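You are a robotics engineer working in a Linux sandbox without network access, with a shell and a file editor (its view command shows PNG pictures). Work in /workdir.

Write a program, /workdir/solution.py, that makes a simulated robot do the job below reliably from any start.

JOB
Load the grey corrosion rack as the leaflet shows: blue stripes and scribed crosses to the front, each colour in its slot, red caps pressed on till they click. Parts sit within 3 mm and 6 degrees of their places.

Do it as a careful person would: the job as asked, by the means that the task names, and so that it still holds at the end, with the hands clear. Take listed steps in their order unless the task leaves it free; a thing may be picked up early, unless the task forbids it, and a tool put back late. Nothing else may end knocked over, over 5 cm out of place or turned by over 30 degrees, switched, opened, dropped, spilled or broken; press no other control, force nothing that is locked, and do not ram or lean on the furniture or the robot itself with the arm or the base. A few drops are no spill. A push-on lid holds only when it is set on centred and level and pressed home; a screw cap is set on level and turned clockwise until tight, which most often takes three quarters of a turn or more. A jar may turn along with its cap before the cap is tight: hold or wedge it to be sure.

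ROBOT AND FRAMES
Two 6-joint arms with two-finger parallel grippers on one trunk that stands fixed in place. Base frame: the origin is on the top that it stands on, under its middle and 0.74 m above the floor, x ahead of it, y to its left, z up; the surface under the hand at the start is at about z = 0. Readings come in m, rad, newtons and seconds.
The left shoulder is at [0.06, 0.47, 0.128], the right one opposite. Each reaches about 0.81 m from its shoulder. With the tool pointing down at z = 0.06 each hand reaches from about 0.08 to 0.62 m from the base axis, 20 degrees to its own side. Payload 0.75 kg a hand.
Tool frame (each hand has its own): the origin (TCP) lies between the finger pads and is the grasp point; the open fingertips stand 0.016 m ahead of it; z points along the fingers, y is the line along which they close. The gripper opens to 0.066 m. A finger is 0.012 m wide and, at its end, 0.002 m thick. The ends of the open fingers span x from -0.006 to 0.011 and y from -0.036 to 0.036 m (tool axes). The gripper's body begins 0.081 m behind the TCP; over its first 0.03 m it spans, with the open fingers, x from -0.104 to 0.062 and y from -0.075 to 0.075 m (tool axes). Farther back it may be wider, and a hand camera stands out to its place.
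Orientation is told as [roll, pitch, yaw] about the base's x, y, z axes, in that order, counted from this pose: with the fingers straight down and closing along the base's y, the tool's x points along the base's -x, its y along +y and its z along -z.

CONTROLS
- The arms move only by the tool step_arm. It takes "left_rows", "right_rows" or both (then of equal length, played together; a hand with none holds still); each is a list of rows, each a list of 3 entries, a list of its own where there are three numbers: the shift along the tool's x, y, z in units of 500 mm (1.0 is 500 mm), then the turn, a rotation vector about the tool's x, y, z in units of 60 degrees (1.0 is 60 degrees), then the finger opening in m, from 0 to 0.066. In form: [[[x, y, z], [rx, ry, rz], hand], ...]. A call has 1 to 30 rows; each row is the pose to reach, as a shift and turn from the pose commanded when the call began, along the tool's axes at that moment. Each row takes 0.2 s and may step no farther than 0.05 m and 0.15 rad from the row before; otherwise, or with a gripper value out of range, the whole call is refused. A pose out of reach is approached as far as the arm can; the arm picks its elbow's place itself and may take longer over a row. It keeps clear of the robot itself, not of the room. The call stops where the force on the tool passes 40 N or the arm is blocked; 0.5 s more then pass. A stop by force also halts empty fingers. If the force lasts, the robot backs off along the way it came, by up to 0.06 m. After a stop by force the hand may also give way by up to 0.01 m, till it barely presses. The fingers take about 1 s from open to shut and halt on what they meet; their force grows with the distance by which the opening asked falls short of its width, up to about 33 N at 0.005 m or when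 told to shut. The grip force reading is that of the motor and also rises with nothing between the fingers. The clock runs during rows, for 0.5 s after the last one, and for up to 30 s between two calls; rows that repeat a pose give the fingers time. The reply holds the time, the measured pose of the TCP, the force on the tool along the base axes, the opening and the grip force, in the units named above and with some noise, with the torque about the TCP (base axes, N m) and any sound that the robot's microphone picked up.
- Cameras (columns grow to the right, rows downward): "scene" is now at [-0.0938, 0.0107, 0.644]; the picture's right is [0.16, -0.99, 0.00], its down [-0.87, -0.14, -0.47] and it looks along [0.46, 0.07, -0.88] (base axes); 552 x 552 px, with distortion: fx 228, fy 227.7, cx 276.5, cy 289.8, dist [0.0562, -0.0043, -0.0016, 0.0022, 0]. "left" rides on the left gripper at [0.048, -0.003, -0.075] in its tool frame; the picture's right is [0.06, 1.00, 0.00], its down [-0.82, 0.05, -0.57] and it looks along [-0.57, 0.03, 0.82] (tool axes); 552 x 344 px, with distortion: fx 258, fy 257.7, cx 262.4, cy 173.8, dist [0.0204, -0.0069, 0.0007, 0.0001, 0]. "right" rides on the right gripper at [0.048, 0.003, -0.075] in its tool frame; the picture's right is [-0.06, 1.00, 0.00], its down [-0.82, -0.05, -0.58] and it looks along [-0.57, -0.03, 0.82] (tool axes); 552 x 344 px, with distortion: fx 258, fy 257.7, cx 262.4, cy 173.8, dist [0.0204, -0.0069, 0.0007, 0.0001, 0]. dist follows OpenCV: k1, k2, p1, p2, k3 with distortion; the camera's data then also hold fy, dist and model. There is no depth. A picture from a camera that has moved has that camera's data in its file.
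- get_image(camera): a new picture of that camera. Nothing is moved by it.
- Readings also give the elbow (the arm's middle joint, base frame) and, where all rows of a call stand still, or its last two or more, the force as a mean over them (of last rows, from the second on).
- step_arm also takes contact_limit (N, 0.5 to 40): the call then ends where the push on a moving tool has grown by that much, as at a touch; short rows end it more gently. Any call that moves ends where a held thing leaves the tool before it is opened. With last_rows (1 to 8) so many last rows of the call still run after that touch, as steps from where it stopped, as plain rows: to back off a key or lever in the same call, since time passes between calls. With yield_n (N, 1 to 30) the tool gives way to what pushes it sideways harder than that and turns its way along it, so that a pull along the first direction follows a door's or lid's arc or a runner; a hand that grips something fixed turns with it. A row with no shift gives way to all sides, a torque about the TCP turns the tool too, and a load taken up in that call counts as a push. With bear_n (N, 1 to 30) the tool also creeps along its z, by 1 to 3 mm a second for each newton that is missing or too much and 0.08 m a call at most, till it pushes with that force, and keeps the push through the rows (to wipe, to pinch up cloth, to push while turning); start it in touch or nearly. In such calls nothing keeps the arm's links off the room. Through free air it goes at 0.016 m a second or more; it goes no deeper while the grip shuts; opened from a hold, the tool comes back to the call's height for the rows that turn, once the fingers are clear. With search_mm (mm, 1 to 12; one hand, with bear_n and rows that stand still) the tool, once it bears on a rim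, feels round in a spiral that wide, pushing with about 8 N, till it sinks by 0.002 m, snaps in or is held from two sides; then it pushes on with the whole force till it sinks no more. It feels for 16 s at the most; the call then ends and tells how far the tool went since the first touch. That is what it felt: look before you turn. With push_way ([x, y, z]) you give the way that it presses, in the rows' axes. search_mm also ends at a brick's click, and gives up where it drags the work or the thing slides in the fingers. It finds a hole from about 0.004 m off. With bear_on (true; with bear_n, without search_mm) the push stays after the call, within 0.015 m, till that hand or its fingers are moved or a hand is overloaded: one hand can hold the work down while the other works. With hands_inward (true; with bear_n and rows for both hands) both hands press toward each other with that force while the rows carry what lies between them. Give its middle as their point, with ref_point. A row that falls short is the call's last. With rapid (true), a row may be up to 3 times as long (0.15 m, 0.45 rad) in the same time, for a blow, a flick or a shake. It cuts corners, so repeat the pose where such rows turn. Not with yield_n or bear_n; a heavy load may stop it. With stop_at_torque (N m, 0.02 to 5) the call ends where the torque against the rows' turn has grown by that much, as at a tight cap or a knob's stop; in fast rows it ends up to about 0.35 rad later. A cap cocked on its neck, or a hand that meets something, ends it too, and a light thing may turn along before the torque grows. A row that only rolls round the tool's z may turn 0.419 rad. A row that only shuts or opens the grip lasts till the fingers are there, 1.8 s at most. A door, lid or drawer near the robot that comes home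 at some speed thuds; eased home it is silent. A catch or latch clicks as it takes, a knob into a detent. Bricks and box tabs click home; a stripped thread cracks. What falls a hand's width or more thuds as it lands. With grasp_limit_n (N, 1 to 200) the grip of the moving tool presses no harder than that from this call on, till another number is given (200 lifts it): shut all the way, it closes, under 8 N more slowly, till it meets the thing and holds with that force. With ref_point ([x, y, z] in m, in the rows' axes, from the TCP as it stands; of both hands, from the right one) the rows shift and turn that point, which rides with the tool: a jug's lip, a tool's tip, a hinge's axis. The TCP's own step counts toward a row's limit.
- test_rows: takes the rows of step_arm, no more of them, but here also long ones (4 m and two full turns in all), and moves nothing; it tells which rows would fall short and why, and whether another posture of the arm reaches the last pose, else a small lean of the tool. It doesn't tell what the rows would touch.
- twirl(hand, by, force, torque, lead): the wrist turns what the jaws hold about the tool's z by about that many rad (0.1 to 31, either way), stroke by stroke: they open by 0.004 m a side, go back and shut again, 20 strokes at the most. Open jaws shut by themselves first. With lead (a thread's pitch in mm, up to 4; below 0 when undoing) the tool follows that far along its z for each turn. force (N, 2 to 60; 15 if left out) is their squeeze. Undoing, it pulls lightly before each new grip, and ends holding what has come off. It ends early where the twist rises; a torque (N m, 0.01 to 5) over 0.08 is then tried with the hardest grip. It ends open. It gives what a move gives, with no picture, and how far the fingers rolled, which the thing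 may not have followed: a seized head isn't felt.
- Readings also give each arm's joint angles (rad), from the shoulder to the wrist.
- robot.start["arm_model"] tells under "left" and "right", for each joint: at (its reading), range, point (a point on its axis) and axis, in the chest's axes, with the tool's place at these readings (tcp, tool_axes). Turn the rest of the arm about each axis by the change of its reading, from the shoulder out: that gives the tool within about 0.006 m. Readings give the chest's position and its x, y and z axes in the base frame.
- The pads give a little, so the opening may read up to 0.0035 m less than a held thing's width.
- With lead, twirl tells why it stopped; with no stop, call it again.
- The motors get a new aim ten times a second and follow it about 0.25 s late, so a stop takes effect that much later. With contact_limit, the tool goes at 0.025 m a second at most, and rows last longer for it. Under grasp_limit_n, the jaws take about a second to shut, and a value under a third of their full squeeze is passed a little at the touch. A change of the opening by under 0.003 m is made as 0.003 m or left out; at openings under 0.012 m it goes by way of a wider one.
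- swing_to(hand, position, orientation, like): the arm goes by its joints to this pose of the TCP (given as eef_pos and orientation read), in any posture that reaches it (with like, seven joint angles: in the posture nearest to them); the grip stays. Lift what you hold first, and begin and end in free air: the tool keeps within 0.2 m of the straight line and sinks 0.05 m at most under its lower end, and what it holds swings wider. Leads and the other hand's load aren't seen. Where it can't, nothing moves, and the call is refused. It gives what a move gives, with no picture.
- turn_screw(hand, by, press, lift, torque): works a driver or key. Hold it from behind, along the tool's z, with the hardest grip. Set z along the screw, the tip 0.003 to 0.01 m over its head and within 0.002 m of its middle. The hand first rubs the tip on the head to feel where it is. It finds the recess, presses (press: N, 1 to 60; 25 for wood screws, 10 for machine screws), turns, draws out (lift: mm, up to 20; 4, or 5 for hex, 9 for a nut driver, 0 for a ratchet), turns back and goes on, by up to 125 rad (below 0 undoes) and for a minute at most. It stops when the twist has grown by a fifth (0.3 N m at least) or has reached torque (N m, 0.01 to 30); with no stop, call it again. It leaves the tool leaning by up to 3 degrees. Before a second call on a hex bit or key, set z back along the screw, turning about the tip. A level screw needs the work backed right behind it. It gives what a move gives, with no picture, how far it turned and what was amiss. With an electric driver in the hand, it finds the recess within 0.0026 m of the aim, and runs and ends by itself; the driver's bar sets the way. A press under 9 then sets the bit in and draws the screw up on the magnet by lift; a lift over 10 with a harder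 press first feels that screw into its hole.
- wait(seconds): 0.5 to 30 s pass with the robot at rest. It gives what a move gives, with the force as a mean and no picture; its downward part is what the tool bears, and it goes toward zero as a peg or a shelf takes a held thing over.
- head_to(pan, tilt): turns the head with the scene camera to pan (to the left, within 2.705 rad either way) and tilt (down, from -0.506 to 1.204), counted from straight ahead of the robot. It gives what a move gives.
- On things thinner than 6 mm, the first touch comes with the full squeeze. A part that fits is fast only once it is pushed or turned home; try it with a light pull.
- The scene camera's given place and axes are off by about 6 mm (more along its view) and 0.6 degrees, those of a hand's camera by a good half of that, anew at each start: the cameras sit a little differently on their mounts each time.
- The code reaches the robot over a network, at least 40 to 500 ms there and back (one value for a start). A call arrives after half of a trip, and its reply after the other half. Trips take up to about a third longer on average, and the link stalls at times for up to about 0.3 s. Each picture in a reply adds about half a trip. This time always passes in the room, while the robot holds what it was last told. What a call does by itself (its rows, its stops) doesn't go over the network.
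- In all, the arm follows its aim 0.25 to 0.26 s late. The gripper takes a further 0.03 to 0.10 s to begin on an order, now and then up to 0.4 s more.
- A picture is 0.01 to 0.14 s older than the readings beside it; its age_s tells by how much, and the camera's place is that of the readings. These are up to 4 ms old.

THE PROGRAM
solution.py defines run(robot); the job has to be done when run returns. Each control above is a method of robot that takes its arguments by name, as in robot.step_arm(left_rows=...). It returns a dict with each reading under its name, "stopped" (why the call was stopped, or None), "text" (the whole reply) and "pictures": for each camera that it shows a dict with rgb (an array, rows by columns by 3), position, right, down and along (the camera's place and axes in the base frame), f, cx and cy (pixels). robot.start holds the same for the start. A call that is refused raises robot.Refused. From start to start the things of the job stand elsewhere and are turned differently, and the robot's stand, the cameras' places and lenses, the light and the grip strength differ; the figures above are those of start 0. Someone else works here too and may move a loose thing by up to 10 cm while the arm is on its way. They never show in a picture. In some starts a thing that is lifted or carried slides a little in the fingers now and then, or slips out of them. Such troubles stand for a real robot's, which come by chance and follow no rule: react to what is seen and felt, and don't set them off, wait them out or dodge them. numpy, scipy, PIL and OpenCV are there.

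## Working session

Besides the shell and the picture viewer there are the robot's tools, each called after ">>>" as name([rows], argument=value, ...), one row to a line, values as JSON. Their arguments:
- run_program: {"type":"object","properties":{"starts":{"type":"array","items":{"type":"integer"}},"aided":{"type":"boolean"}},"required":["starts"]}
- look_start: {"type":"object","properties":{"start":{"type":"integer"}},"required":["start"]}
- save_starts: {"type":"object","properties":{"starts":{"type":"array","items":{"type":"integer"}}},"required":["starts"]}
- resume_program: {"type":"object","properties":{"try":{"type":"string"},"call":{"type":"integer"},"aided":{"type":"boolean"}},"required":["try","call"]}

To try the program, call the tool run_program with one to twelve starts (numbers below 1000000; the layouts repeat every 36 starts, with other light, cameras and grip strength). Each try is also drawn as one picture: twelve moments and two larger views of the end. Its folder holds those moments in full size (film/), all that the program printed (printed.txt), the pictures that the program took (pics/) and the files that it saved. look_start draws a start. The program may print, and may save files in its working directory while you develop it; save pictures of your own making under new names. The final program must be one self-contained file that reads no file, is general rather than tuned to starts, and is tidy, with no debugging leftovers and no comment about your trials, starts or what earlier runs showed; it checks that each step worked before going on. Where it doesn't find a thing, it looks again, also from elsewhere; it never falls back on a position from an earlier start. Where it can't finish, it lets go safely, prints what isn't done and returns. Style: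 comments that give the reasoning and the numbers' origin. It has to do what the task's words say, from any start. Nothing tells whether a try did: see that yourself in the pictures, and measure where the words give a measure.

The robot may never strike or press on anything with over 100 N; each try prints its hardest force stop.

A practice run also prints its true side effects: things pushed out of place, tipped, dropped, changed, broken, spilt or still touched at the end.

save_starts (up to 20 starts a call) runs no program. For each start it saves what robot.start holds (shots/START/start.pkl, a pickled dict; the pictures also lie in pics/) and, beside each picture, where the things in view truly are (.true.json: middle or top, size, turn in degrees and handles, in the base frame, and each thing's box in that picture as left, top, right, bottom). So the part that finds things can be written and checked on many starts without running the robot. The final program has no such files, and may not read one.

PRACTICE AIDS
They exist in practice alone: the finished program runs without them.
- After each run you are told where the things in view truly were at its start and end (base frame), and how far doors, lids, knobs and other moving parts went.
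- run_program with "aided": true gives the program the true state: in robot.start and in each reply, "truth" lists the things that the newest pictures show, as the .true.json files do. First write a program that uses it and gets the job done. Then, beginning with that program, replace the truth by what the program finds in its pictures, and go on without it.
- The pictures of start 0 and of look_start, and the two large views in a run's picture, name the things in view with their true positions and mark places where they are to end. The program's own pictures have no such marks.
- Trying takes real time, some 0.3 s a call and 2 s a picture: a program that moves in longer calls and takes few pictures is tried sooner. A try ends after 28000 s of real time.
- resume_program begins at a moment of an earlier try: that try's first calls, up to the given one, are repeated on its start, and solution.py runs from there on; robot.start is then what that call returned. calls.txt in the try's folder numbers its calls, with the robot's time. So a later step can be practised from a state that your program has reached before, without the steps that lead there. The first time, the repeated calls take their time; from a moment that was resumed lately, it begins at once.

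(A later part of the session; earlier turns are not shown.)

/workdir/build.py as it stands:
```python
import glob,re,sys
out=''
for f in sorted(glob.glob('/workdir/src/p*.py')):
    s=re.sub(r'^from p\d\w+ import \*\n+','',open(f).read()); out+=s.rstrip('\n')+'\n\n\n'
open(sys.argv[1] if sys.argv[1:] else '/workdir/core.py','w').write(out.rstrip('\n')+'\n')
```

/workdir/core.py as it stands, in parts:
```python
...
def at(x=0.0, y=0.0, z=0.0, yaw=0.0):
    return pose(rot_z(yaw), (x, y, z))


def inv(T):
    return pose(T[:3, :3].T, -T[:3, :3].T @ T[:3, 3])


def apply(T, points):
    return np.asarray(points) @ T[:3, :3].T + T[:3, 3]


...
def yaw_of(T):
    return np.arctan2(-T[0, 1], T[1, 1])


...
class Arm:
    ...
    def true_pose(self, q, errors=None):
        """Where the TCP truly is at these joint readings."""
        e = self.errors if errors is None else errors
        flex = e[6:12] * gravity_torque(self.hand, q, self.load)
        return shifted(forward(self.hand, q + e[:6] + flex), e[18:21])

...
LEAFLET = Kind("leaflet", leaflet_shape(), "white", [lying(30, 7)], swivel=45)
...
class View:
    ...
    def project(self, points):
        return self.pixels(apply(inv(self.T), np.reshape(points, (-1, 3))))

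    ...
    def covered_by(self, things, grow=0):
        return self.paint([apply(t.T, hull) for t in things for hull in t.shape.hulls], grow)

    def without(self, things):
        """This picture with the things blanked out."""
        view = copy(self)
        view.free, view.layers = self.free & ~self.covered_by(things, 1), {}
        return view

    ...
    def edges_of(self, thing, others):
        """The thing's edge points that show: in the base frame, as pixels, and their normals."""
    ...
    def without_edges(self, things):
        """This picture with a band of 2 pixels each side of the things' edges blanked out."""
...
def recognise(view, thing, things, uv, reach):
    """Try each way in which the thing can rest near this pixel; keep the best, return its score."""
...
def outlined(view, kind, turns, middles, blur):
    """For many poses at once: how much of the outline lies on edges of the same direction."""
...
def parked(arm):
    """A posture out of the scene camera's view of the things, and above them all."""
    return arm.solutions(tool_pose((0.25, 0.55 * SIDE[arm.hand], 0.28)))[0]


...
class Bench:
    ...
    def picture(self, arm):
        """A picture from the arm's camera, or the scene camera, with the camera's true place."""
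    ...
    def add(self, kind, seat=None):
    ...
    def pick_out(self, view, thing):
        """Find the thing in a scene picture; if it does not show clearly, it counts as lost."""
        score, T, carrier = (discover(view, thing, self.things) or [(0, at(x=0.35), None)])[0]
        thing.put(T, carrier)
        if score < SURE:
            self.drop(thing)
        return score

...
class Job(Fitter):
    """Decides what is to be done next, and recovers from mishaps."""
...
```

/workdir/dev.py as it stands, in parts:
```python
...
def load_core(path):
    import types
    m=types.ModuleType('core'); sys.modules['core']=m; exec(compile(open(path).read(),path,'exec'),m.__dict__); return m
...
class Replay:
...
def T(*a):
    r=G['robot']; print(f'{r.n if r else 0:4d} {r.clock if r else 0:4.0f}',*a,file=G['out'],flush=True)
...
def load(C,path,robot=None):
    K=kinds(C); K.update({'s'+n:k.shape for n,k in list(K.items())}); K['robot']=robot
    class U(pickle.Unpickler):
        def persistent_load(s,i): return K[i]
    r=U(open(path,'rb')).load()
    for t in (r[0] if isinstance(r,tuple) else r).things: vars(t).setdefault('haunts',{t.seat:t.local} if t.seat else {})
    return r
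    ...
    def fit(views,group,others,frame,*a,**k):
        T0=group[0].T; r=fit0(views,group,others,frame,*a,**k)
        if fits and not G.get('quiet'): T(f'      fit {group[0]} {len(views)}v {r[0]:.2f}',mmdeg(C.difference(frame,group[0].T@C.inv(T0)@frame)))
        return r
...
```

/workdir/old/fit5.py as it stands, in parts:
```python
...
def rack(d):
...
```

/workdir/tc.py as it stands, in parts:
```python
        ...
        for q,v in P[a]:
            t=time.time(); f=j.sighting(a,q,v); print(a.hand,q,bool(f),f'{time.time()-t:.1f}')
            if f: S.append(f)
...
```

```bash
cd /workdir && cat > lf1.py <<'E'
from dev import *
C=load_core('/workdir/core.py')
S=pickle.load(open('/tmp/scenes.pkl','rb'))
st=pickle.load(open('shots/3/start.pkl','rb'))
class R:
    def get_image(s,camera): return {'pictures':{camera:s.p}}
items=[(k,p,None) for k,p in S.items()]
for n in range(36):
    s=pickle.load(open(f'shots/{n}/start.pkl','rb')); items.append((f'shot{n}',s['pictures']['scene'],s))
part=int(sys.argv[1])
for k,p,s in items[part::2]:
    r=R(); r.start=s or st; r.p=p; j=C.Job(r)
    if not s:
        for arm in j.arms: arm.q=C.parked(arm); arm.T=arm.true_pose(arm.q)
    v=j.picture(None); j.rack=j.add(C.RACK)
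    if j.pick_out(v,j.rack)<C.SURE: print(k,'no rack'); continue
    L=j.add(C.LEAFLET); out=[]
    for view,col in ((v,'white'),(v.without([j.rack]),'white'),(v.without([j.rack]),None)):
        L.colour=col
        if view is not v: view.free=v.free&~v.covered_by([j.rack],4)
        sc=C.recognise(view,L,j.things,v.project(C.apply(j.rack.T,(0.27,0,0.14)))[0],0.16)
        sh=C.fit([v],[L],j.things,C.at(*L.middle),C.ON_LEVEL)[0]
        X=C.inv(j.rack.T)@L.T; out.append(f'{X[0,3]*1e3:4.0f} {X[1,3]*1e3:4.0f} {C.yaw_of(X)*57.3:4.0f} s{sc:.2f} f{sh:.2f}')
    print(f'{k:14}',' | '.join(out),flush=True)
E
time (python lf1.py 0 > /tmp/a0 & python lf1.py 1 > /tmp/a1; wait); cat /tmp/a0 /tmp/a1 | sort
```

```text
015_start0      162  -91    0 s1.38 f0.96 |  162  -91    0 s1.37 f0.96 |  162  -91    0 s1.11 f0.96
015_start1      211    2   -1 s0.81 f0.56 |  211    2   -1 s0.81 f0.56 |  176   -2   -1 s0.66 f0.51
015_start2      147   73   -1 s0.75 f0.52 |  147   73   -1 s0.73 f0.52 |  147   73   -1 s0.60 f0.52
015_start3      179    6   -2 s0.72 f0.60 |  179    6   -2 s0.72 f0.60 |  179    6   -2 s0.67 f0.60
016_start0      162  -91    0 s1.38 f0.96 |  162  -91    0 s1.38 f0.96 |  162  -91    0 s1.11 f0.96
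016_start1      176    9   -1 s0.75 f0.50 |  176    9   -1 s0.75 f0.50 |  176   -2   -1 s0.66 f0.50
016_start2      147   73   -1 s0.76 f0.54 |  147   73   -1 s0.74 f0.54 |  152   63    2 s0.60 f0.50
016_start3      213    9   -2 s0.73 f0.61 |  213    9   -2 s0.73 f0.61 |  179    6   -2 s0.66 f0.60
019_start10     174    7   -7 s0.81 f0.52 |  198    2   -3 s0.94 f0.72 |  174    7   -7 s0.69 f0.52
019_start11     110   83   -0 s0.83 f0.65 |  167   85   -1 s1.08 f0.62 |  167   85   -1 s0.81 f0.62
019_start4      131  -53   -6 s0.81 f0.53 |  167  -69   -6 s0.98 f0.70 |  131  -53   -6 s0.69 f0.53
019_start5      167  -60    1 s1.20 f0.69 |  167  -60    1 s1.20 f0.69 |  167  -60    1 s0.98 f0.69
019_start6      183   36    3 s1.02 f0.67 |  183   36    3 s1.02 f0.67 |  183   36    3 s0.92 f0.67
019_start7      199 -110   -6 s0.73 f0.63 |  199 -110   -6 s0.73 f0.63 |  201 -111   -5 s0.77 f0.75
019_start8      188  -67   -2 s1.25 f0.77 |  188  -67   -2 s1.25 f0.77 |  188  -67   -2 s1.03 f0.77
019_start9      191   48    6 s1.02 f0.75 |  191   48    6 s1.02 f0.75 |  167   39   10 s0.69 f0.53
023_start8      189  -68   -1 s1.29 f0.81 |  189  -68   -1 s1.29 f0.81 |  189  -58   -1 s1.05 f0.80
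023_start9      191   47    6 s1.01 f0.73 |  191   47    6 s1.01 f0.73 |  167   39   10 s0.67 f0.53
052_start1015   167 -107   -3 s0.97 f0.69 |  167 -107   -3 s0.97 f0.69 |  167 -107   -3 s0.89 f0.69
055_start1026   140 -119    4 s1.06 f0.75 |  282   65  -37 s0.38 f0.44 |   96 -124    3 s0.27 f0.57
055_start1027   161  -89    1 s0.96 f0.71 |  161  -89    1 s0.95 f0.71 |  172  -87   -1 s0.87 f0.67
055_start1028   162   -2   -4 s1.26 f0.96 |  162   -2   -4 s1.26 f0.96 |  162   -2   -4 s1.05 f0.96
055_start1029   186    4   -1 s1.41 f0.88 |  186    4   -1 s1.41 f0.88 |  186    4   -1 s1.11 f0.88
055_start1030   177   64   -2 s1.13 f0.88 |  177   64   -2 s1.13 f0.88 |  177   64   -2 s1.00 f0.88
055_start1031   116   26    0 s0.57 f0.53 |  165   61   -0 s0.58 f0.54 |  336  -54    1 s0.61 f0.59
056_start1031   166   61   -0 s0.61 f0.56 |  166   61   -0 s0.61 f0.56 |  337  -55    1 s0.59 f0.55
shot0           163  -91   -0 s1.36 f0.91 |  163  -91   -0 s1.36 f0.91 |  163  -91   -0 s1.11 f0.91
shot1           120  171    1 s0.79 f0.54 |  177   -1   -1 s0.80 f0.47 |  177   -1   -1 s0.76 f0.47
shot10          175    8   -7 s0.82 f0.50 |  175    8   -7 s0.82 f0.50 |  175    8   -7 s0.70 f0.50
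shot11          114   26   -4 s0.79 f0.62 |  166    9   -2 s0.97 f0.63 |  166    6   -2 s0.74 f0.59
shot12          193    1   -1 s0.95 f0.64 |  193    1   -1 s0.95 f0.64 |  193   -3   -1 s0.85 f0.66
shot13          143  -20   -4 s0.83 f0.68 |  143  -20   -4 s0.82 f0.68 |  143  -20   -4 s0.67 f0.68
shot14          187    1   -8 s1.20 f0.80 |  187    1   -8 s1.20 f0.80 |  167    1   -9 s0.78 f0.64
shot15          189   20   -6 s0.80 f0.69 |  189   20   -6 s0.80 f0.69 |  189   20   -6 s0.69 f0.69
shot16          176  -79    5 s1.11 f0.80 |  176  -79    5 s1.11 f0.80 |  176  -79    5 s0.97 f0.80
shot17          175   81    2 s1.00 f0.74 |  175   81    2 s1.00 f0.74 |  175   81    2 s0.81 f0.74
shot18          148 -116    3 s1.16 f0.75 |  126 -119    2 s1.30 f0.77 |  126 -119    2 s1.00 f0.77
shot19          183  -86   -1 s0.82 f0.60 |  183  -86   -1 s0.82 f0.60 |  209  -65  -11 s0.69 f0.56
shot2           152   67    3 s0.77 f0.46 |  152   67    3 s0.77 f0.46 |  152   67    4 s0.62 f0.46
shot20          151    6   -3 s0.69 f0.39 |  148  -31   -3 s0.72 f0.41 |  155  -15    0 s0.68 f0.46
shot21          204   -0   -2 s0.95 f0.75 |  204   -0   -2 s0.95 f0.75 |  204   -0   -2 s0.76 f0.75
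shot22          170   59   -1 s0.98 f0.56 |  170   59   -1 s0.98 f0.56 |  170   59   -1 s0.86 f0.56
shot23          211   51   -1 s0.96 f0.71 |  211   51   -1 s0.96 f0.71 |  171   42   -1 s0.65 f0.58
shot24          210    1    1 s1.04 f0.78 |  210    1    1 s1.04 f0.78 |  195  -18    7 s0.67 f0.53
shot25          121  -27    1 s0.75 f0.65 |  182  -24    3 s0.91 f0.85 |  182  -24    2 s0.83 f0.86
shot26          128   12  -15 s0.50 f0.44 |  138    7  -13 s0.51 f0.39 |  138    7  -13 s0.45 f0.39
shot27          147   67    8 s0.90 f0.56 |  147   67    8 s0.91 f0.56 |  147   67    8 s0.72 f0.56
shot28          146  -59   -1 s0.58 f0.54 |  146  -52   -1 s0.56 f0.43 |  291    3  -22 s0.57 f0.49
shot29          104   37    1 s0.13 f0.37 |  191 -124   -0 s1.01 f0.78 |  206 -132   -0 s0.73 f0.55
shot3           124   20   -3 s0.92 f0.63 |  182    4   -2 s0.80 f0.63 |  182    4   -2 s0.77 f0.63
shot30          175   21   -1 s1.06 f0.77 |  175   21   -1 s1.06 f0.77 |  175   21   -1 s0.94 f0.77
shot31          205  -56    0 s0.64 f0.53 |  205  -56    0 s0.64 f0.53 |  192  -54   -4 s0.64 f0.58
shot32          168 -139    3 s1.01 f0.67 |  342 -110    1 s0.87 f0.70 |  342 -110    1 s0.69 f0.70
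shot33          100  164    0 s0.69 f0.55 |  251 -104   40 s0.33 f0.30 |  155 -126    0 s0.63 f0.48
shot34          130  189  -13 s0.33 f0.66 |  126  166  -13 s0.35 f0.62 |  167  -40  -11 s0.65 f0.46
shot35          142  -64   -3 s0.99 f0.78 |  142  -64   -3 s0.94 f0.78 |  316  -60   -1 s0.68 f0.71
shot4           133  -68   -6 s0.74 f0.52 |  133  -69   -6 s0.77 f0.50 |  145  -68   -7 s0.67 f0.58
shot5           161  -63    0 s1.11 f0.72 |  161  -63    0 s1.11 f0.72 |  161  -63    0 s0.89 f0.72
shot6           175   34    3 s0.93 f0.55 |  175   34    3 s0.93 f0.55 |  175   34    3 s0.83 f0.55
shot7           116  146   18 s0.55 f0.42 |  188 -109   -5 s0.86 f0.68 |  167 -103  -11 s0.59 f0.46
shot8           189  -59   -2 s1.14 f0.82 |  189  -59   -2 s1.14 f0.82 |  189  -59   -2 s0.94 f0.82
shot9           191   47    6 s1.02 f0.76 |  191   47    6 s1.02 f0.76 |  153   40    6 s0.63 f0.48
real	0m25.444s
user	0m48.797s
sys	0m0.661s
```

```bash
cd /workdir && sed -n 1209,1316p solution.py; sed -n 533,546p solution.py; sed -n 813,863p solution.py
```

```text
def votes(view, thing, others, points):
    """For each point: 1 if the picture speaks for the thing being there, -1 if against, else 0."""
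    # Closing fills in a panel's cross. A colour that another thing accounts for tells nothing.
    size = int(4 * MM * view.focal[0] / np.linalg.norm(points.mean(0) - view.eye)) + 2
    image = 2 * cv2.morphologyEx(view.colours[thing.colour], cv2.MORPH_CLOSE, np.ones((size, size))) - 1
    if thing.colour == "black":
        # The rack and the stand's trough are nearly as dark, so in front of them it tells little.
        image = np.where(view.covered_by([t for t in others if t.kind in (RACK, STAND)]), image.clip(None, 0.3), image)
    alike = view.covered_by([t for t in others if t.colour == thing.colour or t.kind is LEAFLET], 1)
    uv = view.project(points)
    found = view.lookup(np.where(alike, image.clip(None, 0), image), uv) * view.sees(uv)
    for other in others + view.limbs:
        behind = np.flatnonzero(view.lookup(view.covered_by([other]), uv) & (found != 0))
        back = inv(other.T)
        found[behind[other.shape.hides(apply(back, points[behind]), apply(back, view.eye))]] = 0
    return found


def outlined(view, kind, turns, middles, blur):
    """For many poses at once: how much of the outline lies on edges of the same direction."""
    points, tangents = kind.shape.edges(np.array([9.0, 0, 0]))
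    every = slice(None, None, len(points) // 40 + 1)
    if kind.turned:
        side = np.cross(turns[:, :, 2], view.eye - middles)
        side /= np.linalg.norm(side, axis=1, keepdims=True)
        turns = np.stack([np.cross(side, turns[:, :, 2]), side, turns[:, :, 2]], 2)
    uv, ahead = (view.project((p[every] - kind.shape.middle) @ turns.transpose(0, 2, 1) + middles[:, None])
                 .reshape(len(turns), -1, 2) for p in (points, points + MM * tangents))
    (dx, dy), (c, s) = (ahead - uv).T, view.lookup(view.evidence(None, blur)[..., :2], uv).T * view.sees(uv).T
    found = (c * (dy * dy - dx * dx) - 2 * s * dx * dy) / (np.hypot(dx, dy) + 1e-6)
    return found.mean(0) * np.linalg.norm(view.eye - middles, axis=1) / (MM * view.focal[0])


def locate(views, thing, things, spot, homes, reach=0.05):
    """Poses in which a part may have come to lie: in any way within reach of the spot, or caught
    askew at one of these homes. The pictures vote for the cells of a grid by colour. Random poses
    then climb to where their outline lies on edges and the area they show gathers the most votes."""
    others, shape, random = [t for t in things if t is not thing], thing.shape, np.random.default_rng(0)
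    cell = (reach + shape.radius) / 32
    corner, size = np.r_[spot[:2] - 32 * cell, 0], (65, 65, int((max(spot[2], 0.05) + shape.radius) / cell) + 5)
    points = corner + cell * np.indices(size).reshape(3, -1).T
    inside = np.any([t.shape.distance(apply(inv(t.T), points)) < -3 * MM for t in others
                     if np.linalg.norm(t.middle - spot) < t.shape.radius + 0.2] + [points[:, 2] < 0], 0)
    grids = [votes(view, thing, others, points) if thing.kind in VIVID else 0.0 for view in views]
    grids = [gaussian_filter(np.where(inside, -0.5, grid).reshape(size), 0.5) for grid in grids]
    views = [view.without_edges(others) for view in views]
    skin = random.permutation(thing.kind.skin)[:60]
    normals = np.array([shape.distance(skin + d) - shape.distance(skin - d) for d in np.eye(3) * 3 * MM]).T
    normals = np.array([(1, 0, 0) if thing.kind is PANEL else unit(normal) for normal in normals])
    skin = 0.95 * (skin - shape.middle)

    def score(turns, middles, blur):
        cells, total = (skin @ turns.transpose(0, 2, 1) + middles[:, None] - corner) / cell, 0
        for view, grid in zip(views, grids):
            way = ((view.eye - middles)[:, None] @ turns)[:, 0]
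            area = np.abs(way @ normals.T) / np.linalg.norm(way, axis=1)[:, None]
            total = total + VOTE_WEIGHT * (map_coordinates(grid, cells.T, order=1, cval=-1).T * area).mean(1)
            total += outlined(view, thing.kind, turns, middles, blur)
        return total

    def climb(turns, middles):
        for blur, longest in ((5, 0.4), (3, 0.2), (2, 0.1)):
            scores = score(turns, middles, blur)
            for _ in range(25):
                kept = np.argsort(-scores)[:np.clip(len(scores) * 24 // 25, 150, 2500)]
                turns, middles, scores = turns[kept], middles[kept], scores[kept]
                steps = random.normal(0, longest, (2, len(middles), 3)) * 0.15 ** random.random((2, len(middles), 1))
                tried = Rotation.from_rotvec(steps[0]).as_matrix() @ turns, middles + steps[1] * shape.radius / 2
                new = score(*tried, blur)
                better = new > scores
                turns[better], middles[better], scores[better] = tried[0][better], tried[1][better], new[better]
        for _ in range(4):
            k = scores.argmax()
            # The outline is much the same with the part turned end over end, or back to front.
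            for flip in FLIPS[:2] if thing.kind.turned else FLIPS:
                yield pose(turns[k] * flip, middles[k]) @ at(*-shape.middle)
            scores[(np.linalg.norm(middles - middles[k], axis=1) < 0.1 * shape.radius)
                   & (np.abs(turns[:, :, 2] @ turns[k][:, 2]) > 0.99)] = -np.inf

    chance = (sum(grids).ravel().clip(0) ** 4 + 1e-3) * ~inside * np.exp(-(((points - spot) / reach) ** 2).sum(1) / 2)
    middles = points[random.choice(len(points), 10000, p=chance / chance.sum())]
    found = list(climb(Rotation.random(len(middles), random_state=0).as_matrix(), middles))
    for home in homes:
        if np.linalg.norm((home[:3, 3] - spot)[:2]) < 2 * reach:
            tilts = random.normal(0, {PANEL: (0.5, 0.1, 0.05), BAR: 0.07}.get(thing.kind, 0.3), (800, 3))
            turns = home[:3, :3] @ Rotation.from_rotvec(tilts).as_matrix()
            found += climb(turns, home[:3, 3] + turns @ shape.middle + random.uniform(0, 0.02, (800, 1)) * UP)
    return found


def borne_out(views, thing, things, freedom):
    """Fit a part's pose and tell how well the pictures bear it out: by how many more of its edge
    points are found than missed, which a mostly hidden pose cannot win, and by their share."""
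    others = [t for t in things if t is not thing]
    share = fit(views, [thing], things, at(*thing.middle), freedom, (6, 4, 3, 2, 1.5, 1.5))[0]
    if thing.kind in (ROD, TUBE) and abs(thing.T[2, 2]) < 0.5:
        # Edges that run on past its ends belong to something longer.
        beyond = [Thing(thing.kind, thing.T @ at(z=way * thing.shape.radius)) for way in (1.8, -1.8)]
        share -= max(0.25, *(fit(views, [t], others, t.T, spread(0.5, 0.5), [1.5])[0] for t in beyond)) - 0.25
    if thing.kind in VIVID:
        share *= min(1, np.median([coverage(view, thing, others) for view in views]) / 0.5)
    if thing.kind is BAR and np.nansum([slotted(view, thing, others) for view in views]) < 0:
        share *= 0.6
    share *= np.sort([plausibility(view, thing, others, True) for view in views])[-2:].mean()
    share *= apply(thing.T, thing.shape.corners)[:, 2].min() > -4 * MM
    return (share - 0.45) * (sum(len(view.edges_of(thing, things)[0]) for view in views) + 5), share


def rack_shape():
    shape = Shape(5).box(-104.8, 104.8, -155, 155, 0, RACK_TOP - 1, edges=False)
    shape.rectangle(-104.8, 104.8, -155, 155, RACK_TOP - 0.8)       # middle of the 2 mm chamfer
    for x in (REAR_BAR_X, FRONT_BAR_X):
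        for y in (PEG_Y, -PEG_Y):
            shape.cone(x, y, RACK_TOP, 4, 48.8).cone(x, y, 48.8, 4, 51.8, 2.7)
            shape.ring(x, y, RACK_TOP + 0.3, 4).ring(x, y, 51.8, 2.7)
    for x, y in ROD_SEATS:
        shape.socket(x, y, RACK_TOP + 0.3, 48.7, 11.35, 6.4)
    for x, y in TUBE_SEATS:
        shape.socket(x, y, RACK_TOP + 0.3, 50.8, 17.2, 12.4)
    return shape


class View:
    """A picture with its camera's lens and pose T; `free` marks the pixels that may be used."""

    def __init__(self, picture):
        self.height, self.width = picture["rgb"].shape[:2]
        self.focal = np.array([picture["f"], picture.get("fy", picture["f"])])
        self.centre = np.array([picture["cx"], picture["cy"]])
        self.distortion = np.array(picture.get("dist", np.zeros(5)), float)
        U, _, V = np.linalg.svd(np.c_[picture["right"], picture["down"], picture["along"]])
        self.T = pose(U @ V, picture["position"])
        self.rgb = cv2.GaussianBlur(picture["rgb"].astype(np.float32), (0, 0), 0.7)
        self.dx = cv2.Sobel(self.rgb, -1, 1, 0, scale=1 / 8)
        self.dy = cv2.Sobel(self.rgb, -1, 0, 1, scale=1 / 8)
        self.free = np.ones((self.height, self.width), bool)
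        self.colours, self.layers = {}, {}
        self.limbs = []             # parts of the other arm, which may hide things

    @property
    def eye(self):
        return self.T[:3, 3]

    def pixels(self, points):
        """Pixels of points given in the camera's frame."""
        x, y = np.clip(points[:, :2] / points[:, 2:].clip(1e-3), -2, 2).T
        k1, k2, p1, p2, k3 = self.distortion
        r = x * x + y * y
        gain = 1 + r * (k1 + r * (k2 + r * k3))
        return np.stack([x * gain + 2 * p1 * x * y + p2 * (r + 2 * x * x),
                         y * gain + 2 * p2 * x * y + p1 * (r + 2 * y * y)], 1) * self.focal + self.centre

    def project(self, points):
        return self.pixels(apply(inv(self.T), np.reshape(points, (-1, 3))))

    def rays(self, uv):
        K = np.array([[self.focal[0], 0, self.centre[0]], [0, self.focal[1], self.centre[1]], UP])
        xy = cv2.undistortPoints(np.array(uv, float).reshape(-1, 1, 2), K, self.distortion)[:, 0]
        return np.c_[xy, np.ones(len(xy))] @ self.T[:3, :3].T

    def on_level(self, uv, z):
        """Where the pixels' rays meet the level z."""
        rays = self.rays(uv)
        return self.eye + rays * (z - self.eye[2]) / rays[:, 2:].clip(None, -1e-3)

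    def lookup(self, image, uv):
        u, v = np.round(uv[..., 0]).astype(int), np.round(uv[..., 1]).astype(int)
        return image[v.clip(0, self.height - 1), u.clip(0, self.width - 1)]

    def sees(self, uv, border=2):
        inside = (uv >= border) & (uv < (self.width - 1 - border, self.height - 1 - border))
        return inside.all(-1) & self.lookup(self.free, uv)
```

```bash
cd /workdir && cat > lf2.py <<'E'
from dev import *
from itertools import product
C=load_core('/workdir/core.py')
S=pickle.load(open('/tmp/scenes.pkl','rb'))
st=pickle.load(open('shots/3/start.pkl','rb'))
class R:
    def get_image(s,camera): return {'pictures':{camera:s.p}}
items=[(k,p,None) for k,p in S.items() if k[:3] not in('016','023')]
for n in range(36):
    s=pickle.load(open(f'shots/{n}/start.pkl','rb')); items.append((f'shot{n}',s['pictures']['scene'],s))
P=np.array([C.at(x,y,0,w)@C.LEAFLET.rests[0] for x,y,w in product(np.arange(.12,.26,.005),np.arange(-.16,.16,.005),np.arange(-16,17,2)*C.DEG)])
ims=[]
for k,p,s in items:
    r=R(); r.start=s or st; r.p=p; j=C.Job(r)
    if not s:
        for arm in j.arms: arm.q=C.parked(arm); arm.T=arm.true_pose(arm.q)
    v=j.picture(None); j.rack=j.add(C.RACK)
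    if j.pick_out(v,j.rack)<C.SURE: print(k,'no rack'); continue
    L=j.add(C.LEAFLET); out=[]; Q=j.rack.T@P; t=time.time()
    for blur in (3,1,2):
        sc=C.outlined(v.without_edges([j.rack]),C.LEAFLET,Q[:,:3,:3],Q[:,:3]@np.r_[L.shape.middle,1],blur); L.T=Q[sc.argmax()]
        sh=C.fit([v],[L],j.things,C.at(*L.middle),C.ON_LEVEL)[0]
        X=C.inv(j.rack.T)@L.T; out.append(f'{X[0,3]*1e3:4.0f} {X[1,3]*1e3:4.0f} {C.yaw_of(X)*57.3:4.0f} s{sc.max():.2f} f{sh:.2f}')
    print(f'{k:14}',' | '.join(out),f'{time.time()-t:.1f}',flush=True)
    for u in v.edges_of(L,j.things)[1][::2]: cv2.circle(v.rgb,tuple(np.round(u).astype(int).tolist()),1,(255,0,0),-1)
    u=v.project(L.middle)[0].astype(int); im=cv2.copyMakeBorder(v.rgb[...,::-1].astype(np.uint8),120,120,120,120,0)[u[1]+30:u[1]+210,u[0]+10:u[0]+230].copy(); cv2.putText(im,k,(2,12),0,.45,(0,255,255),1); ims.append(im)
ims+=[ims[0]*0]*(-len(ims)%8); cv2.imwrite('v/a.png',np.vstack([np.hstack(ims[k:k+8]) for k in range(0,len(ims),8)]))
E
python lf2.py
```

```text
015_start0      162  -92    0 s0.77 f0.96 |  162  -92    0 s0.79 f0.96 |  162  -92    0 s0.81 f0.96 0.9
015_start1      191    8   -3 s0.57 f0.52 |  186    1   -1 s0.50 f0.49 |  186    1   -1 s0.58 f0.49 0.8
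015_start2      186   65   -1 s0.52 f0.73 |  186   65   -1 s0.46 f0.73 |  186   65   -1 s0.51 f0.73 0.7
015_start3      186    4    0 s0.56 f0.65 |  179    6   -2 s0.55 f0.60 |  179    6   -2 s0.58 f0.60 0.7
019_start10     185    4   -5 s0.56 f0.59 |  174    7   -7 s0.50 f0.52 |  180    5   -6 s0.56 f0.58 0.7
019_start11     166   85   -1 s0.77 f0.62 |  166   85   -1 s0.70 f0.63 |  166   85   -1 s0.79 f0.61 0.8
019_start4      150  -70   -4 s0.62 f0.63 |  167  -69   -6 s0.55 f0.70 |  150  -70   -4 s0.60 f0.63 0.9
019_start5      167  -60    1 s0.75 f0.69 |  167  -60    1 s0.71 f0.69 |  167  -60    1 s0.76 f0.69 0.9
019_start6      183   37    3 s0.69 f0.67 |  183   37    3 s0.69 f0.67 |  183   37    3 s0.72 f0.67 0.8
019_start7      189 -110   -4 s0.60 f0.71 |  201 -111   -5 s0.51 f0.75 |  194 -115   -3 s0.58 f0.63 0.7
019_start8      188  -57   -1 s0.80 f0.77 |  188  -57   -1 s0.70 f0.76 |  188  -57   -1 s0.81 f0.77 0.8
019_start9      191   48    6 s0.54 f0.76 |  169   44    6 s0.44 f0.50 |  169   44    6 s0.52 f0.50 1.0
052_start1015   166 -107   -3 s0.76 f0.69 |  166 -107   -3 s0.64 f0.69 |  166 -107   -3 s0.75 f0.69 0.9
056_start1031   212   52   -1 s0.35 f0.52 |  165   37   -0 s0.29 f0.45 |  224   48   -0 s0.33 f0.61 0.9
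055_start1026   152 -117    3 s0.55 f0.65 |  140 -119    4 s0.52 f0.76 |  152 -117    3 s0.56 f0.65 0.8
055_start1027   172  -87   -1 s0.71 f0.67 |  161  -89    1 s0.64 f0.70 |  161  -89    1 s0.72 f0.70 0.8
055_start1028   162   -2   -4 s0.73 f0.96 |  162   -2   -4 s0.75 f0.96 |  162   -2   -4 s0.78 f0.96 0.8
055_start1029   186    4   -1 s0.87 f0.88 |  186    4   -1 s0.83 f0.88 |  186    4   -1 s0.88 f0.88 0.8
055_start1030   176   64   -2 s0.70 f0.88 |  176   64   -2 s0.76 f0.88 |  176   64   -2 s0.77 f0.88 0.9
055_start1031   223   47    0 s0.35 f0.61 |  165  115   -0 s0.30 f0.46 |  237   59   -6 s0.34 f0.42 1.0
shot0           163  -91   -0 s0.89 f0.90 |  163  -91   -0 s0.85 f0.90 |  163  -91   -0 s0.92 f0.90 0.9
shot1           178  -16    0 s0.39 f0.45 |  177   -1   -1 s0.35 f0.47 |  177  -14   -1 s0.39 f0.47 0.9
shot2           152  121    5 s0.38 f0.52 |  151  122    5 s0.32 f0.51 |  152  121    5 s0.37 f0.52 0.7
shot3           182    4   -2 s0.35 f0.63 |  182    4   -2 s0.37 f0.63 |  182    4   -2 s0.38 f0.63 0.8
shot4           145  -67   -7 s0.33 f0.57 |  147  -69   -6 s0.31 f0.59 |  145  -67   -7 s0.34 f0.58 0.9
shot5           161  -63    1 s0.36 f0.72 |  161  -63    1 s0.39 f0.72 |  161  -63    1 s0.40 f0.72 0.8
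shot6           168  135    3 s0.46 f0.54 |  168  142    3 s0.41 f0.62 |  168  135    3 s0.46 f0.54 0.8
shot7           174 -109   -5 s0.35 f0.64 |  165 -108   -5 s0.29 f0.49 |  165 -108   -5 s0.33 f0.49 0.8
shot8           188  -68   -2 s0.43 f0.73 |  188  -68   -2 s0.43 f0.73 |  188  -68   -2 s0.47 f0.73 0.8
shot9           172   43    7 s0.58 f0.55 |  191   47    6 s0.47 f0.76 |  172   43    7 s0.55 f0.55 0.8
shot10          184    5   -5 s0.62 f0.63 |  164    6   -3 s0.56 f0.48 |  164    6   -3 s0.61 f0.48 0.9
shot11          168   89   -2 s0.31 f0.71 |  166   87   -1 s0.30 f0.69 |  166   86   -1 s0.32 f0.72 0.8
shot12          176  -48  -15 s0.28 f0.49 |  195  145   -1 s0.27 f0.67 |  195  145   -1 s0.29 f0.67 0.7
shot13          162  143    0 s0.30 f0.57 |  152  134   -3 s0.25 f0.52 |  152  137   -3 s0.29 f0.52 0.7
shot14          167    1   -8 s0.46 f0.66 |  148   -3   -8 s0.40 f0.45 |  148   -3   -8 s0.45 f0.45 0.7
shot15          161  -11   -0 s0.29 f0.41 |  190   20   -6 s0.24 f0.70 |  160   -9   -0 s0.28 f0.43 0.7
shot16          176  -79    5 s0.69 f0.79 |  176  -79    5 s0.67 f0.79 |  176  -79    5 s0.70 f0.79 0.8
shot17          172  158    2 s0.37 f0.70 |  175   81    2 s0.30 f0.74 |  165  154    9 s0.35 f0.66 0.8
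shot18          147 -117    3 s0.54 f0.75 |  125 -119    2 s0.46 f0.77 |  147 -117    3 s0.52 f0.75 0.8
shot19          163  -84    0 s0.33 f0.38 |  183  -86   -2 s0.26 f0.66 |  163  -84    0 s0.30 f0.38 0.7
shot20          155   -2    0 s0.33 f0.42 |  155   -8    0 s0.27 f0.47 |  155   -8    0 s0.32 f0.47 0.8
shot21          176  -12    3 s0.31 f0.43 |  176  -12    3 s0.29 f0.43 |  176  -12    3 s0.32 f0.42 0.7
shot22          169   47   -1 s0.35 f0.53 |  169   59   -1 s0.31 f0.56 |  169   47   -1 s0.35 f0.56 0.8
shot23          187   45   -0 s0.45 f0.60 |  187   45   -0 s0.37 f0.61 |  187   45   -0 s0.43 f0.60 0.8
shot24          193   -3    2 s0.43 f0.59 |  174   -5    1 s0.35 f0.46 |  193   -3    2 s0.41 f0.59 0.8
shot25          191  -19   -1 s0.27 f0.75 |  182  -24    2 s0.35 f0.87 |  182  -24    2 s0.31 f0.87 0.8
shot26          152  143    7 s0.32 f0.45 |  141  122   -0 s0.26 f0.55 |  141  122   -0 s0.31 f0.55 0.9
shot27          148   67    8 s0.44 f0.56 |  148   67    8 s0.35 f0.56 |  148   67    8 s0.41 f0.56 0.7
shot28          136  147   17 s0.30 f0.31 |  123  115   14 s0.24 f0.54 |  123  115   14 s0.28 f0.54 0.8
shot29          181 -129    3 s0.38 f0.57 |  172 -124   -0 s0.35 f0.67 |  172 -124   -0 s0.38 f0.67 0.9
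shot30          175   21   -1 s0.71 f0.82 |  175   21   -1 s0.64 f0.81 |  175   21   -1 s0.72 f0.82 0.9
shot31          192  -54   -4 s0.36 f0.58 |  193  -54   -4 s0.28 f0.58 |  193  -54   -4 s0.34 f0.58 0.9
shot32          168 -139    3 s0.39 f0.68 |  152 -142    4 s0.37 f0.56 |  187 -133    0 s0.40 f0.56 0.9
shot33          159 -127    2 s0.38 f0.55 |  159 -127    2 s0.40 f0.55 |  159 -127    2 s0.41 f0.55 0.8
shot34          161  158   -1 s0.42 f0.58 |  161  158   -1 s0.33 f0.58 |  161  158   -1 s0.39 f0.58 0.8
shot35          160  -57  -11 s0.37 f0.57 |  142  -64   -3 s0.38 f0.78 |  142  -64   -3 s0.37 f0.78 0.8
```

View /workdir/v/a.png

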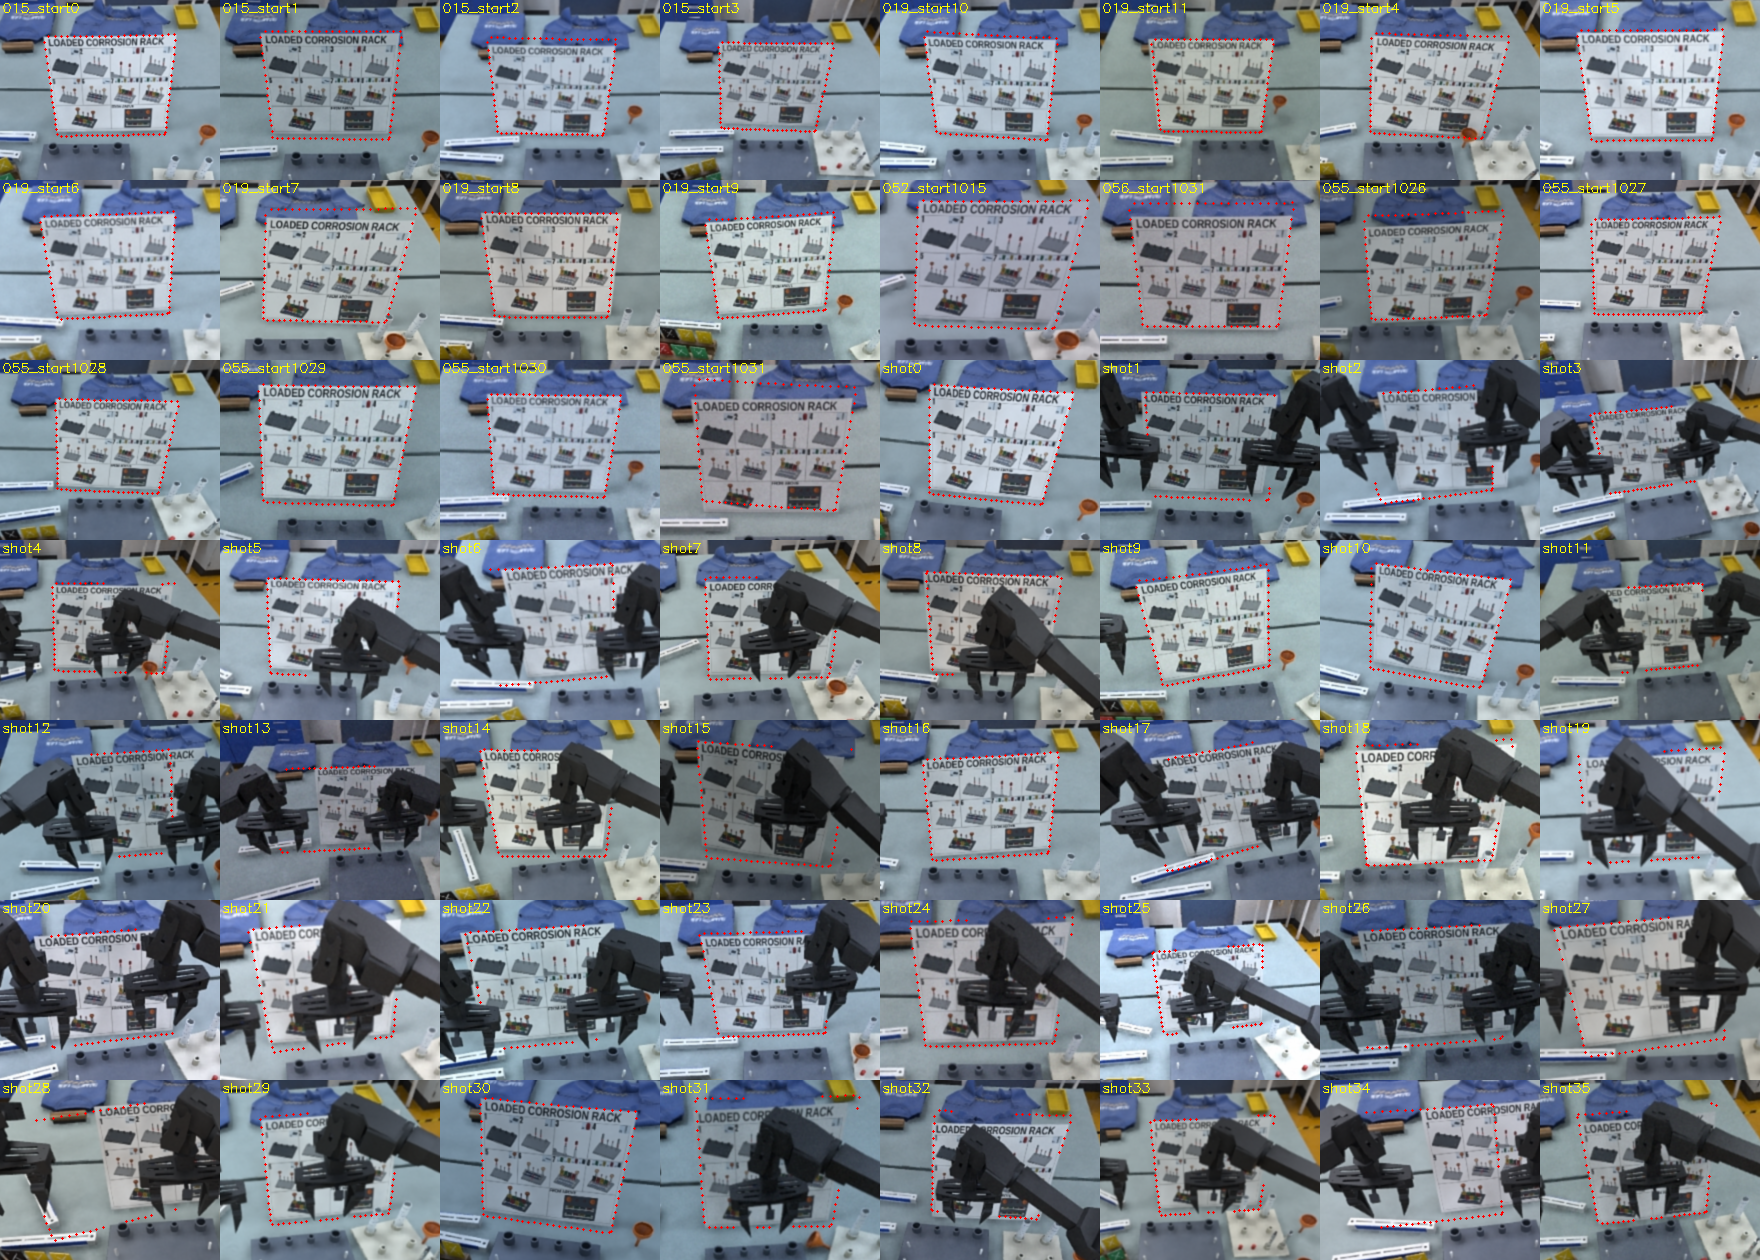

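```bash
cd /workdir && cat > lf3.py <<'E'
from dev import *
from itertools import product
C=load_core('/workdir/core.py')
S=pickle.load(open('/tmp/scenes.pkl','rb'))
st=pickle.load(open('shots/3/start.pkl','rb'))
class R:
    def get_image(s,camera): return {'pictures':{camera:s.p}}
items=[(k,p,None) for k,p in S.items() if k[:3] not in('016','023')]
for n in range(36):
    s=pickle.load(open(f'shots/{n}/start.pkl','rb')); items.append((f'shot{n}',s['pictures']['scene'],s))
P=np.array([C.at(x,y,0,w)@C.LEAFLET.rests[0] for x,y,w in product(np.arange(.12,.26,.005),np.arange(-.16,.16,.005),np.arange(-16,17,2)*C.DEG)])
ims=[]
for k,p,s in items:
    r=R(); r.start=s or st; r.p=p; j=C.Job(r)
    if not s:
        for arm in j.arms: arm.q=C.parked(arm); arm.T=arm.true_pose(arm.q)
    v=j.picture(None); j.rack=j.add(C.RACK)
    if j.pick_out(v,j.rack)<C.SURE: print(k,'no rack'); continue
    if s: v.free=cv2.erode((v.free|(v.rgb.max(2)>75)).astype(np.uint8),np.ones((3,3)))>0
    L=j.add(C.LEAFLET); out=[]; Q=j.rack.T@P; t=time.time(); w=v.without_edges([j.rack]); sizes=np.arange(.84,1.13,.02)
    for blur in (1,2):
        sc=np.array([C.outlined(w,C.LEAFLET,Q[:,:3,:3]*z,Q[:,:3]@np.r_[L.shape.middle*z,1],blur)/z for z in sizes]); a,b=np.unravel_index(sc.argmax(),sc.shape); L.T=Q[b]; z=sizes[a]
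        X=C.inv(j.rack.T)@L.T; out.append(f'{X[0,3]*1e3:4.0f} {X[1,3]*1e3:4.0f} {C.yaw_of(X)*57.3:4.0f} s{sc.max():.2f} z{z:.2f}')
    print(f'{k:14}',' | '.join(out),f'{time.time()-t:.1f}',flush=True)
    for u in v.project(C.apply(L.T,L.shape.points[::2]*z)): cv2.circle(v.rgb,tuple(np.round(u).astype(int).tolist()),1,(255,0,0),-1)
    u=v.project(L.middle)[0].astype(int); im=cv2.copyMakeBorder(v.rgb[...,::-1].astype(np.uint8),120,120,120,120,0)[u[1]+30:u[1]+210,u[0]+10:u[0]+230].copy(); cv2.putText(im,k,(2,12),0,.45,(0,255,255),1); ims.append(im)
    if len(ims)==24: break
ims+=[ims[0]*0]*(-len(ims)%8); cv2.imwrite('v/a.png',np.vstack([np.hstack(ims[k:k+8]) for k in range(0,len(ims),8)]))
E
sed -i 's/for blur in (1,2)/for blur in (2,)/' lf3.py; time python lf3.py
```

```text
015_start0      165  -90    0 s0.81 z1.00 3.1
015_start1      190    0   -0 s0.73 z0.98 2.9
015_start2      175   60    0 s0.73 z0.96 2.8
015_start3      195    0    0 s0.68 z0.98 2.8
019_start10     180    0   -4 s0.75 z0.98 2.9
019_start11     170   90   -2 s0.79 z1.00 2.9
019_start4      150  -65   -6 s0.78 z0.98 3.0
019_start5      170  -60    0 s0.86 z0.98 3.0
019_start6      185   40    2 s0.79 z0.98 3.2
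019_start7      175 -105   -6 s0.82 z0.96 3.0
019_start8      185  -60   -2 s0.81 z1.00 3.0
019_start9      185   50    4 s0.71 z0.96 3.1
052_start1015   175 -105   -4 s0.82 z0.98 3.1
056_start1031   205   45    0 s0.68 z0.94 3.2
055_start1026   150 -105    4 s0.68 z0.92 3.1
055_start1027   175  -90    0 s0.77 z0.98 3.1
055_start1028   165    0   -4 s0.78 z1.00 3.2
055_start1029   185    5   -2 s0.88 z1.00 3.2
055_start1030   180   65   -2 s0.77 z1.00 3.2
055_start1031   205   45    0 s0.66 z0.94 3.1
shot0           165  -90   -0 s0.92 z1.00 3.1
shot1           190    5   -2 s0.58 z0.98 3.2
shot2           195   75   -2 s0.60 z0.92 3.2
shot3           205   10   -2 s0.48 z0.96 3.1
real	1m19.458s
user	1m15.363s
sys	0m4.071s
```

View /workdir/v/a.png

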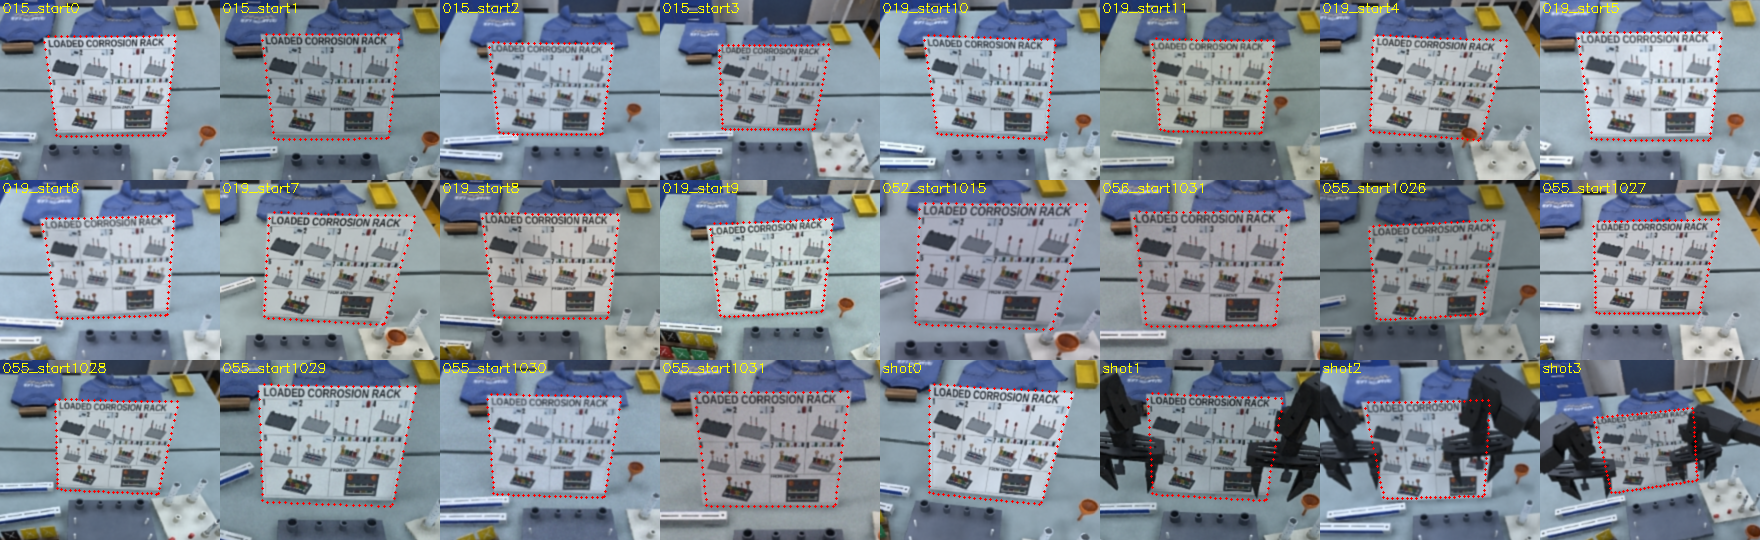

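```bash
cd /workdir && cat pa.py tpa.sh smoke.py | head -50; grep -n "def find_rack" src/*.py
```

```text
"""Patch from stdin. Blocks: '@@ N' (or file name), old text, '====', new text. Old text may hold one line '...' (skips to the rest).
'@@ N append' adds at the end. A block that fails is kept in v/failed.txt; the others are applied."""
import sys,re,glob,subprocess
bad=''
for blk in re.split(r'^@@ ',sys.stdin.read(),flags=re.M)[1:]:
    head,body=blk.split('\n',1); n=head.split()[0]
    f=glob.glob(f'/workdir/src/p{n}_*.py')[0] if n.isdigit() else n; s=open(f).read()
    try:
        if 'append' in head: s+=body
        else:
            old,new=re.split(r'^====\n',body,flags=re.M)
            if '\n...\n' in old:
                a,b=old.split('\n...\n'); b=b.rstrip('\n'); assert s.count(a)==1,('start',s.count(a)); i=s.index(a); j=s.index(b,i+len(a)) if b else len(s)
                s=s[:i]+new+s[j:]      # up to, not including, the end text
            else:
                old,new=old[:-1],new[:-1]; assert s.count(old)==1,s.count(old); s=s.replace(old,new)
        open(f,'w').write(s)
    except Exception as e: print('FAILED',head,repr(e),body[:70]); bad+='@@ '+blk
open('/workdir/v/failed.txt','w').write(bad)
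subprocess.run('cd /workdir && python build.py && python -m py_compile core.py && mkdir -p v/bak && cp core.py v/bak/$(date +%d%H%M%S).py',shell=True)
#!/bin/bash
cp core.py v/core_tp.py; for k in "$@"; do echo $k; done | CORE=v/core_tp.py xargs -P2 -I{} sh -c 'timeout 280 python tp.py {} || echo {} TIMEOUT' 2>&1
"""replay a run with the present code and instrumentation till it diverges"""
from dev import *
d=os.path.abspath('runs/'+sys.argv[1]); C=load_core('/workdir/core.py'); os.makedirs('/tmp/smoke',exist_ok=True); os.chdir('/tmp/smoke')
r=Replay(d); G['out']=open('trace.txt','w'); instrument(C,r); C.print=lambda *a:T('PRINT',*a)
try: C.run(r)
except End as e: print('END',e)
src/p7_bench.py:301:    def find_rack(self, view):
```

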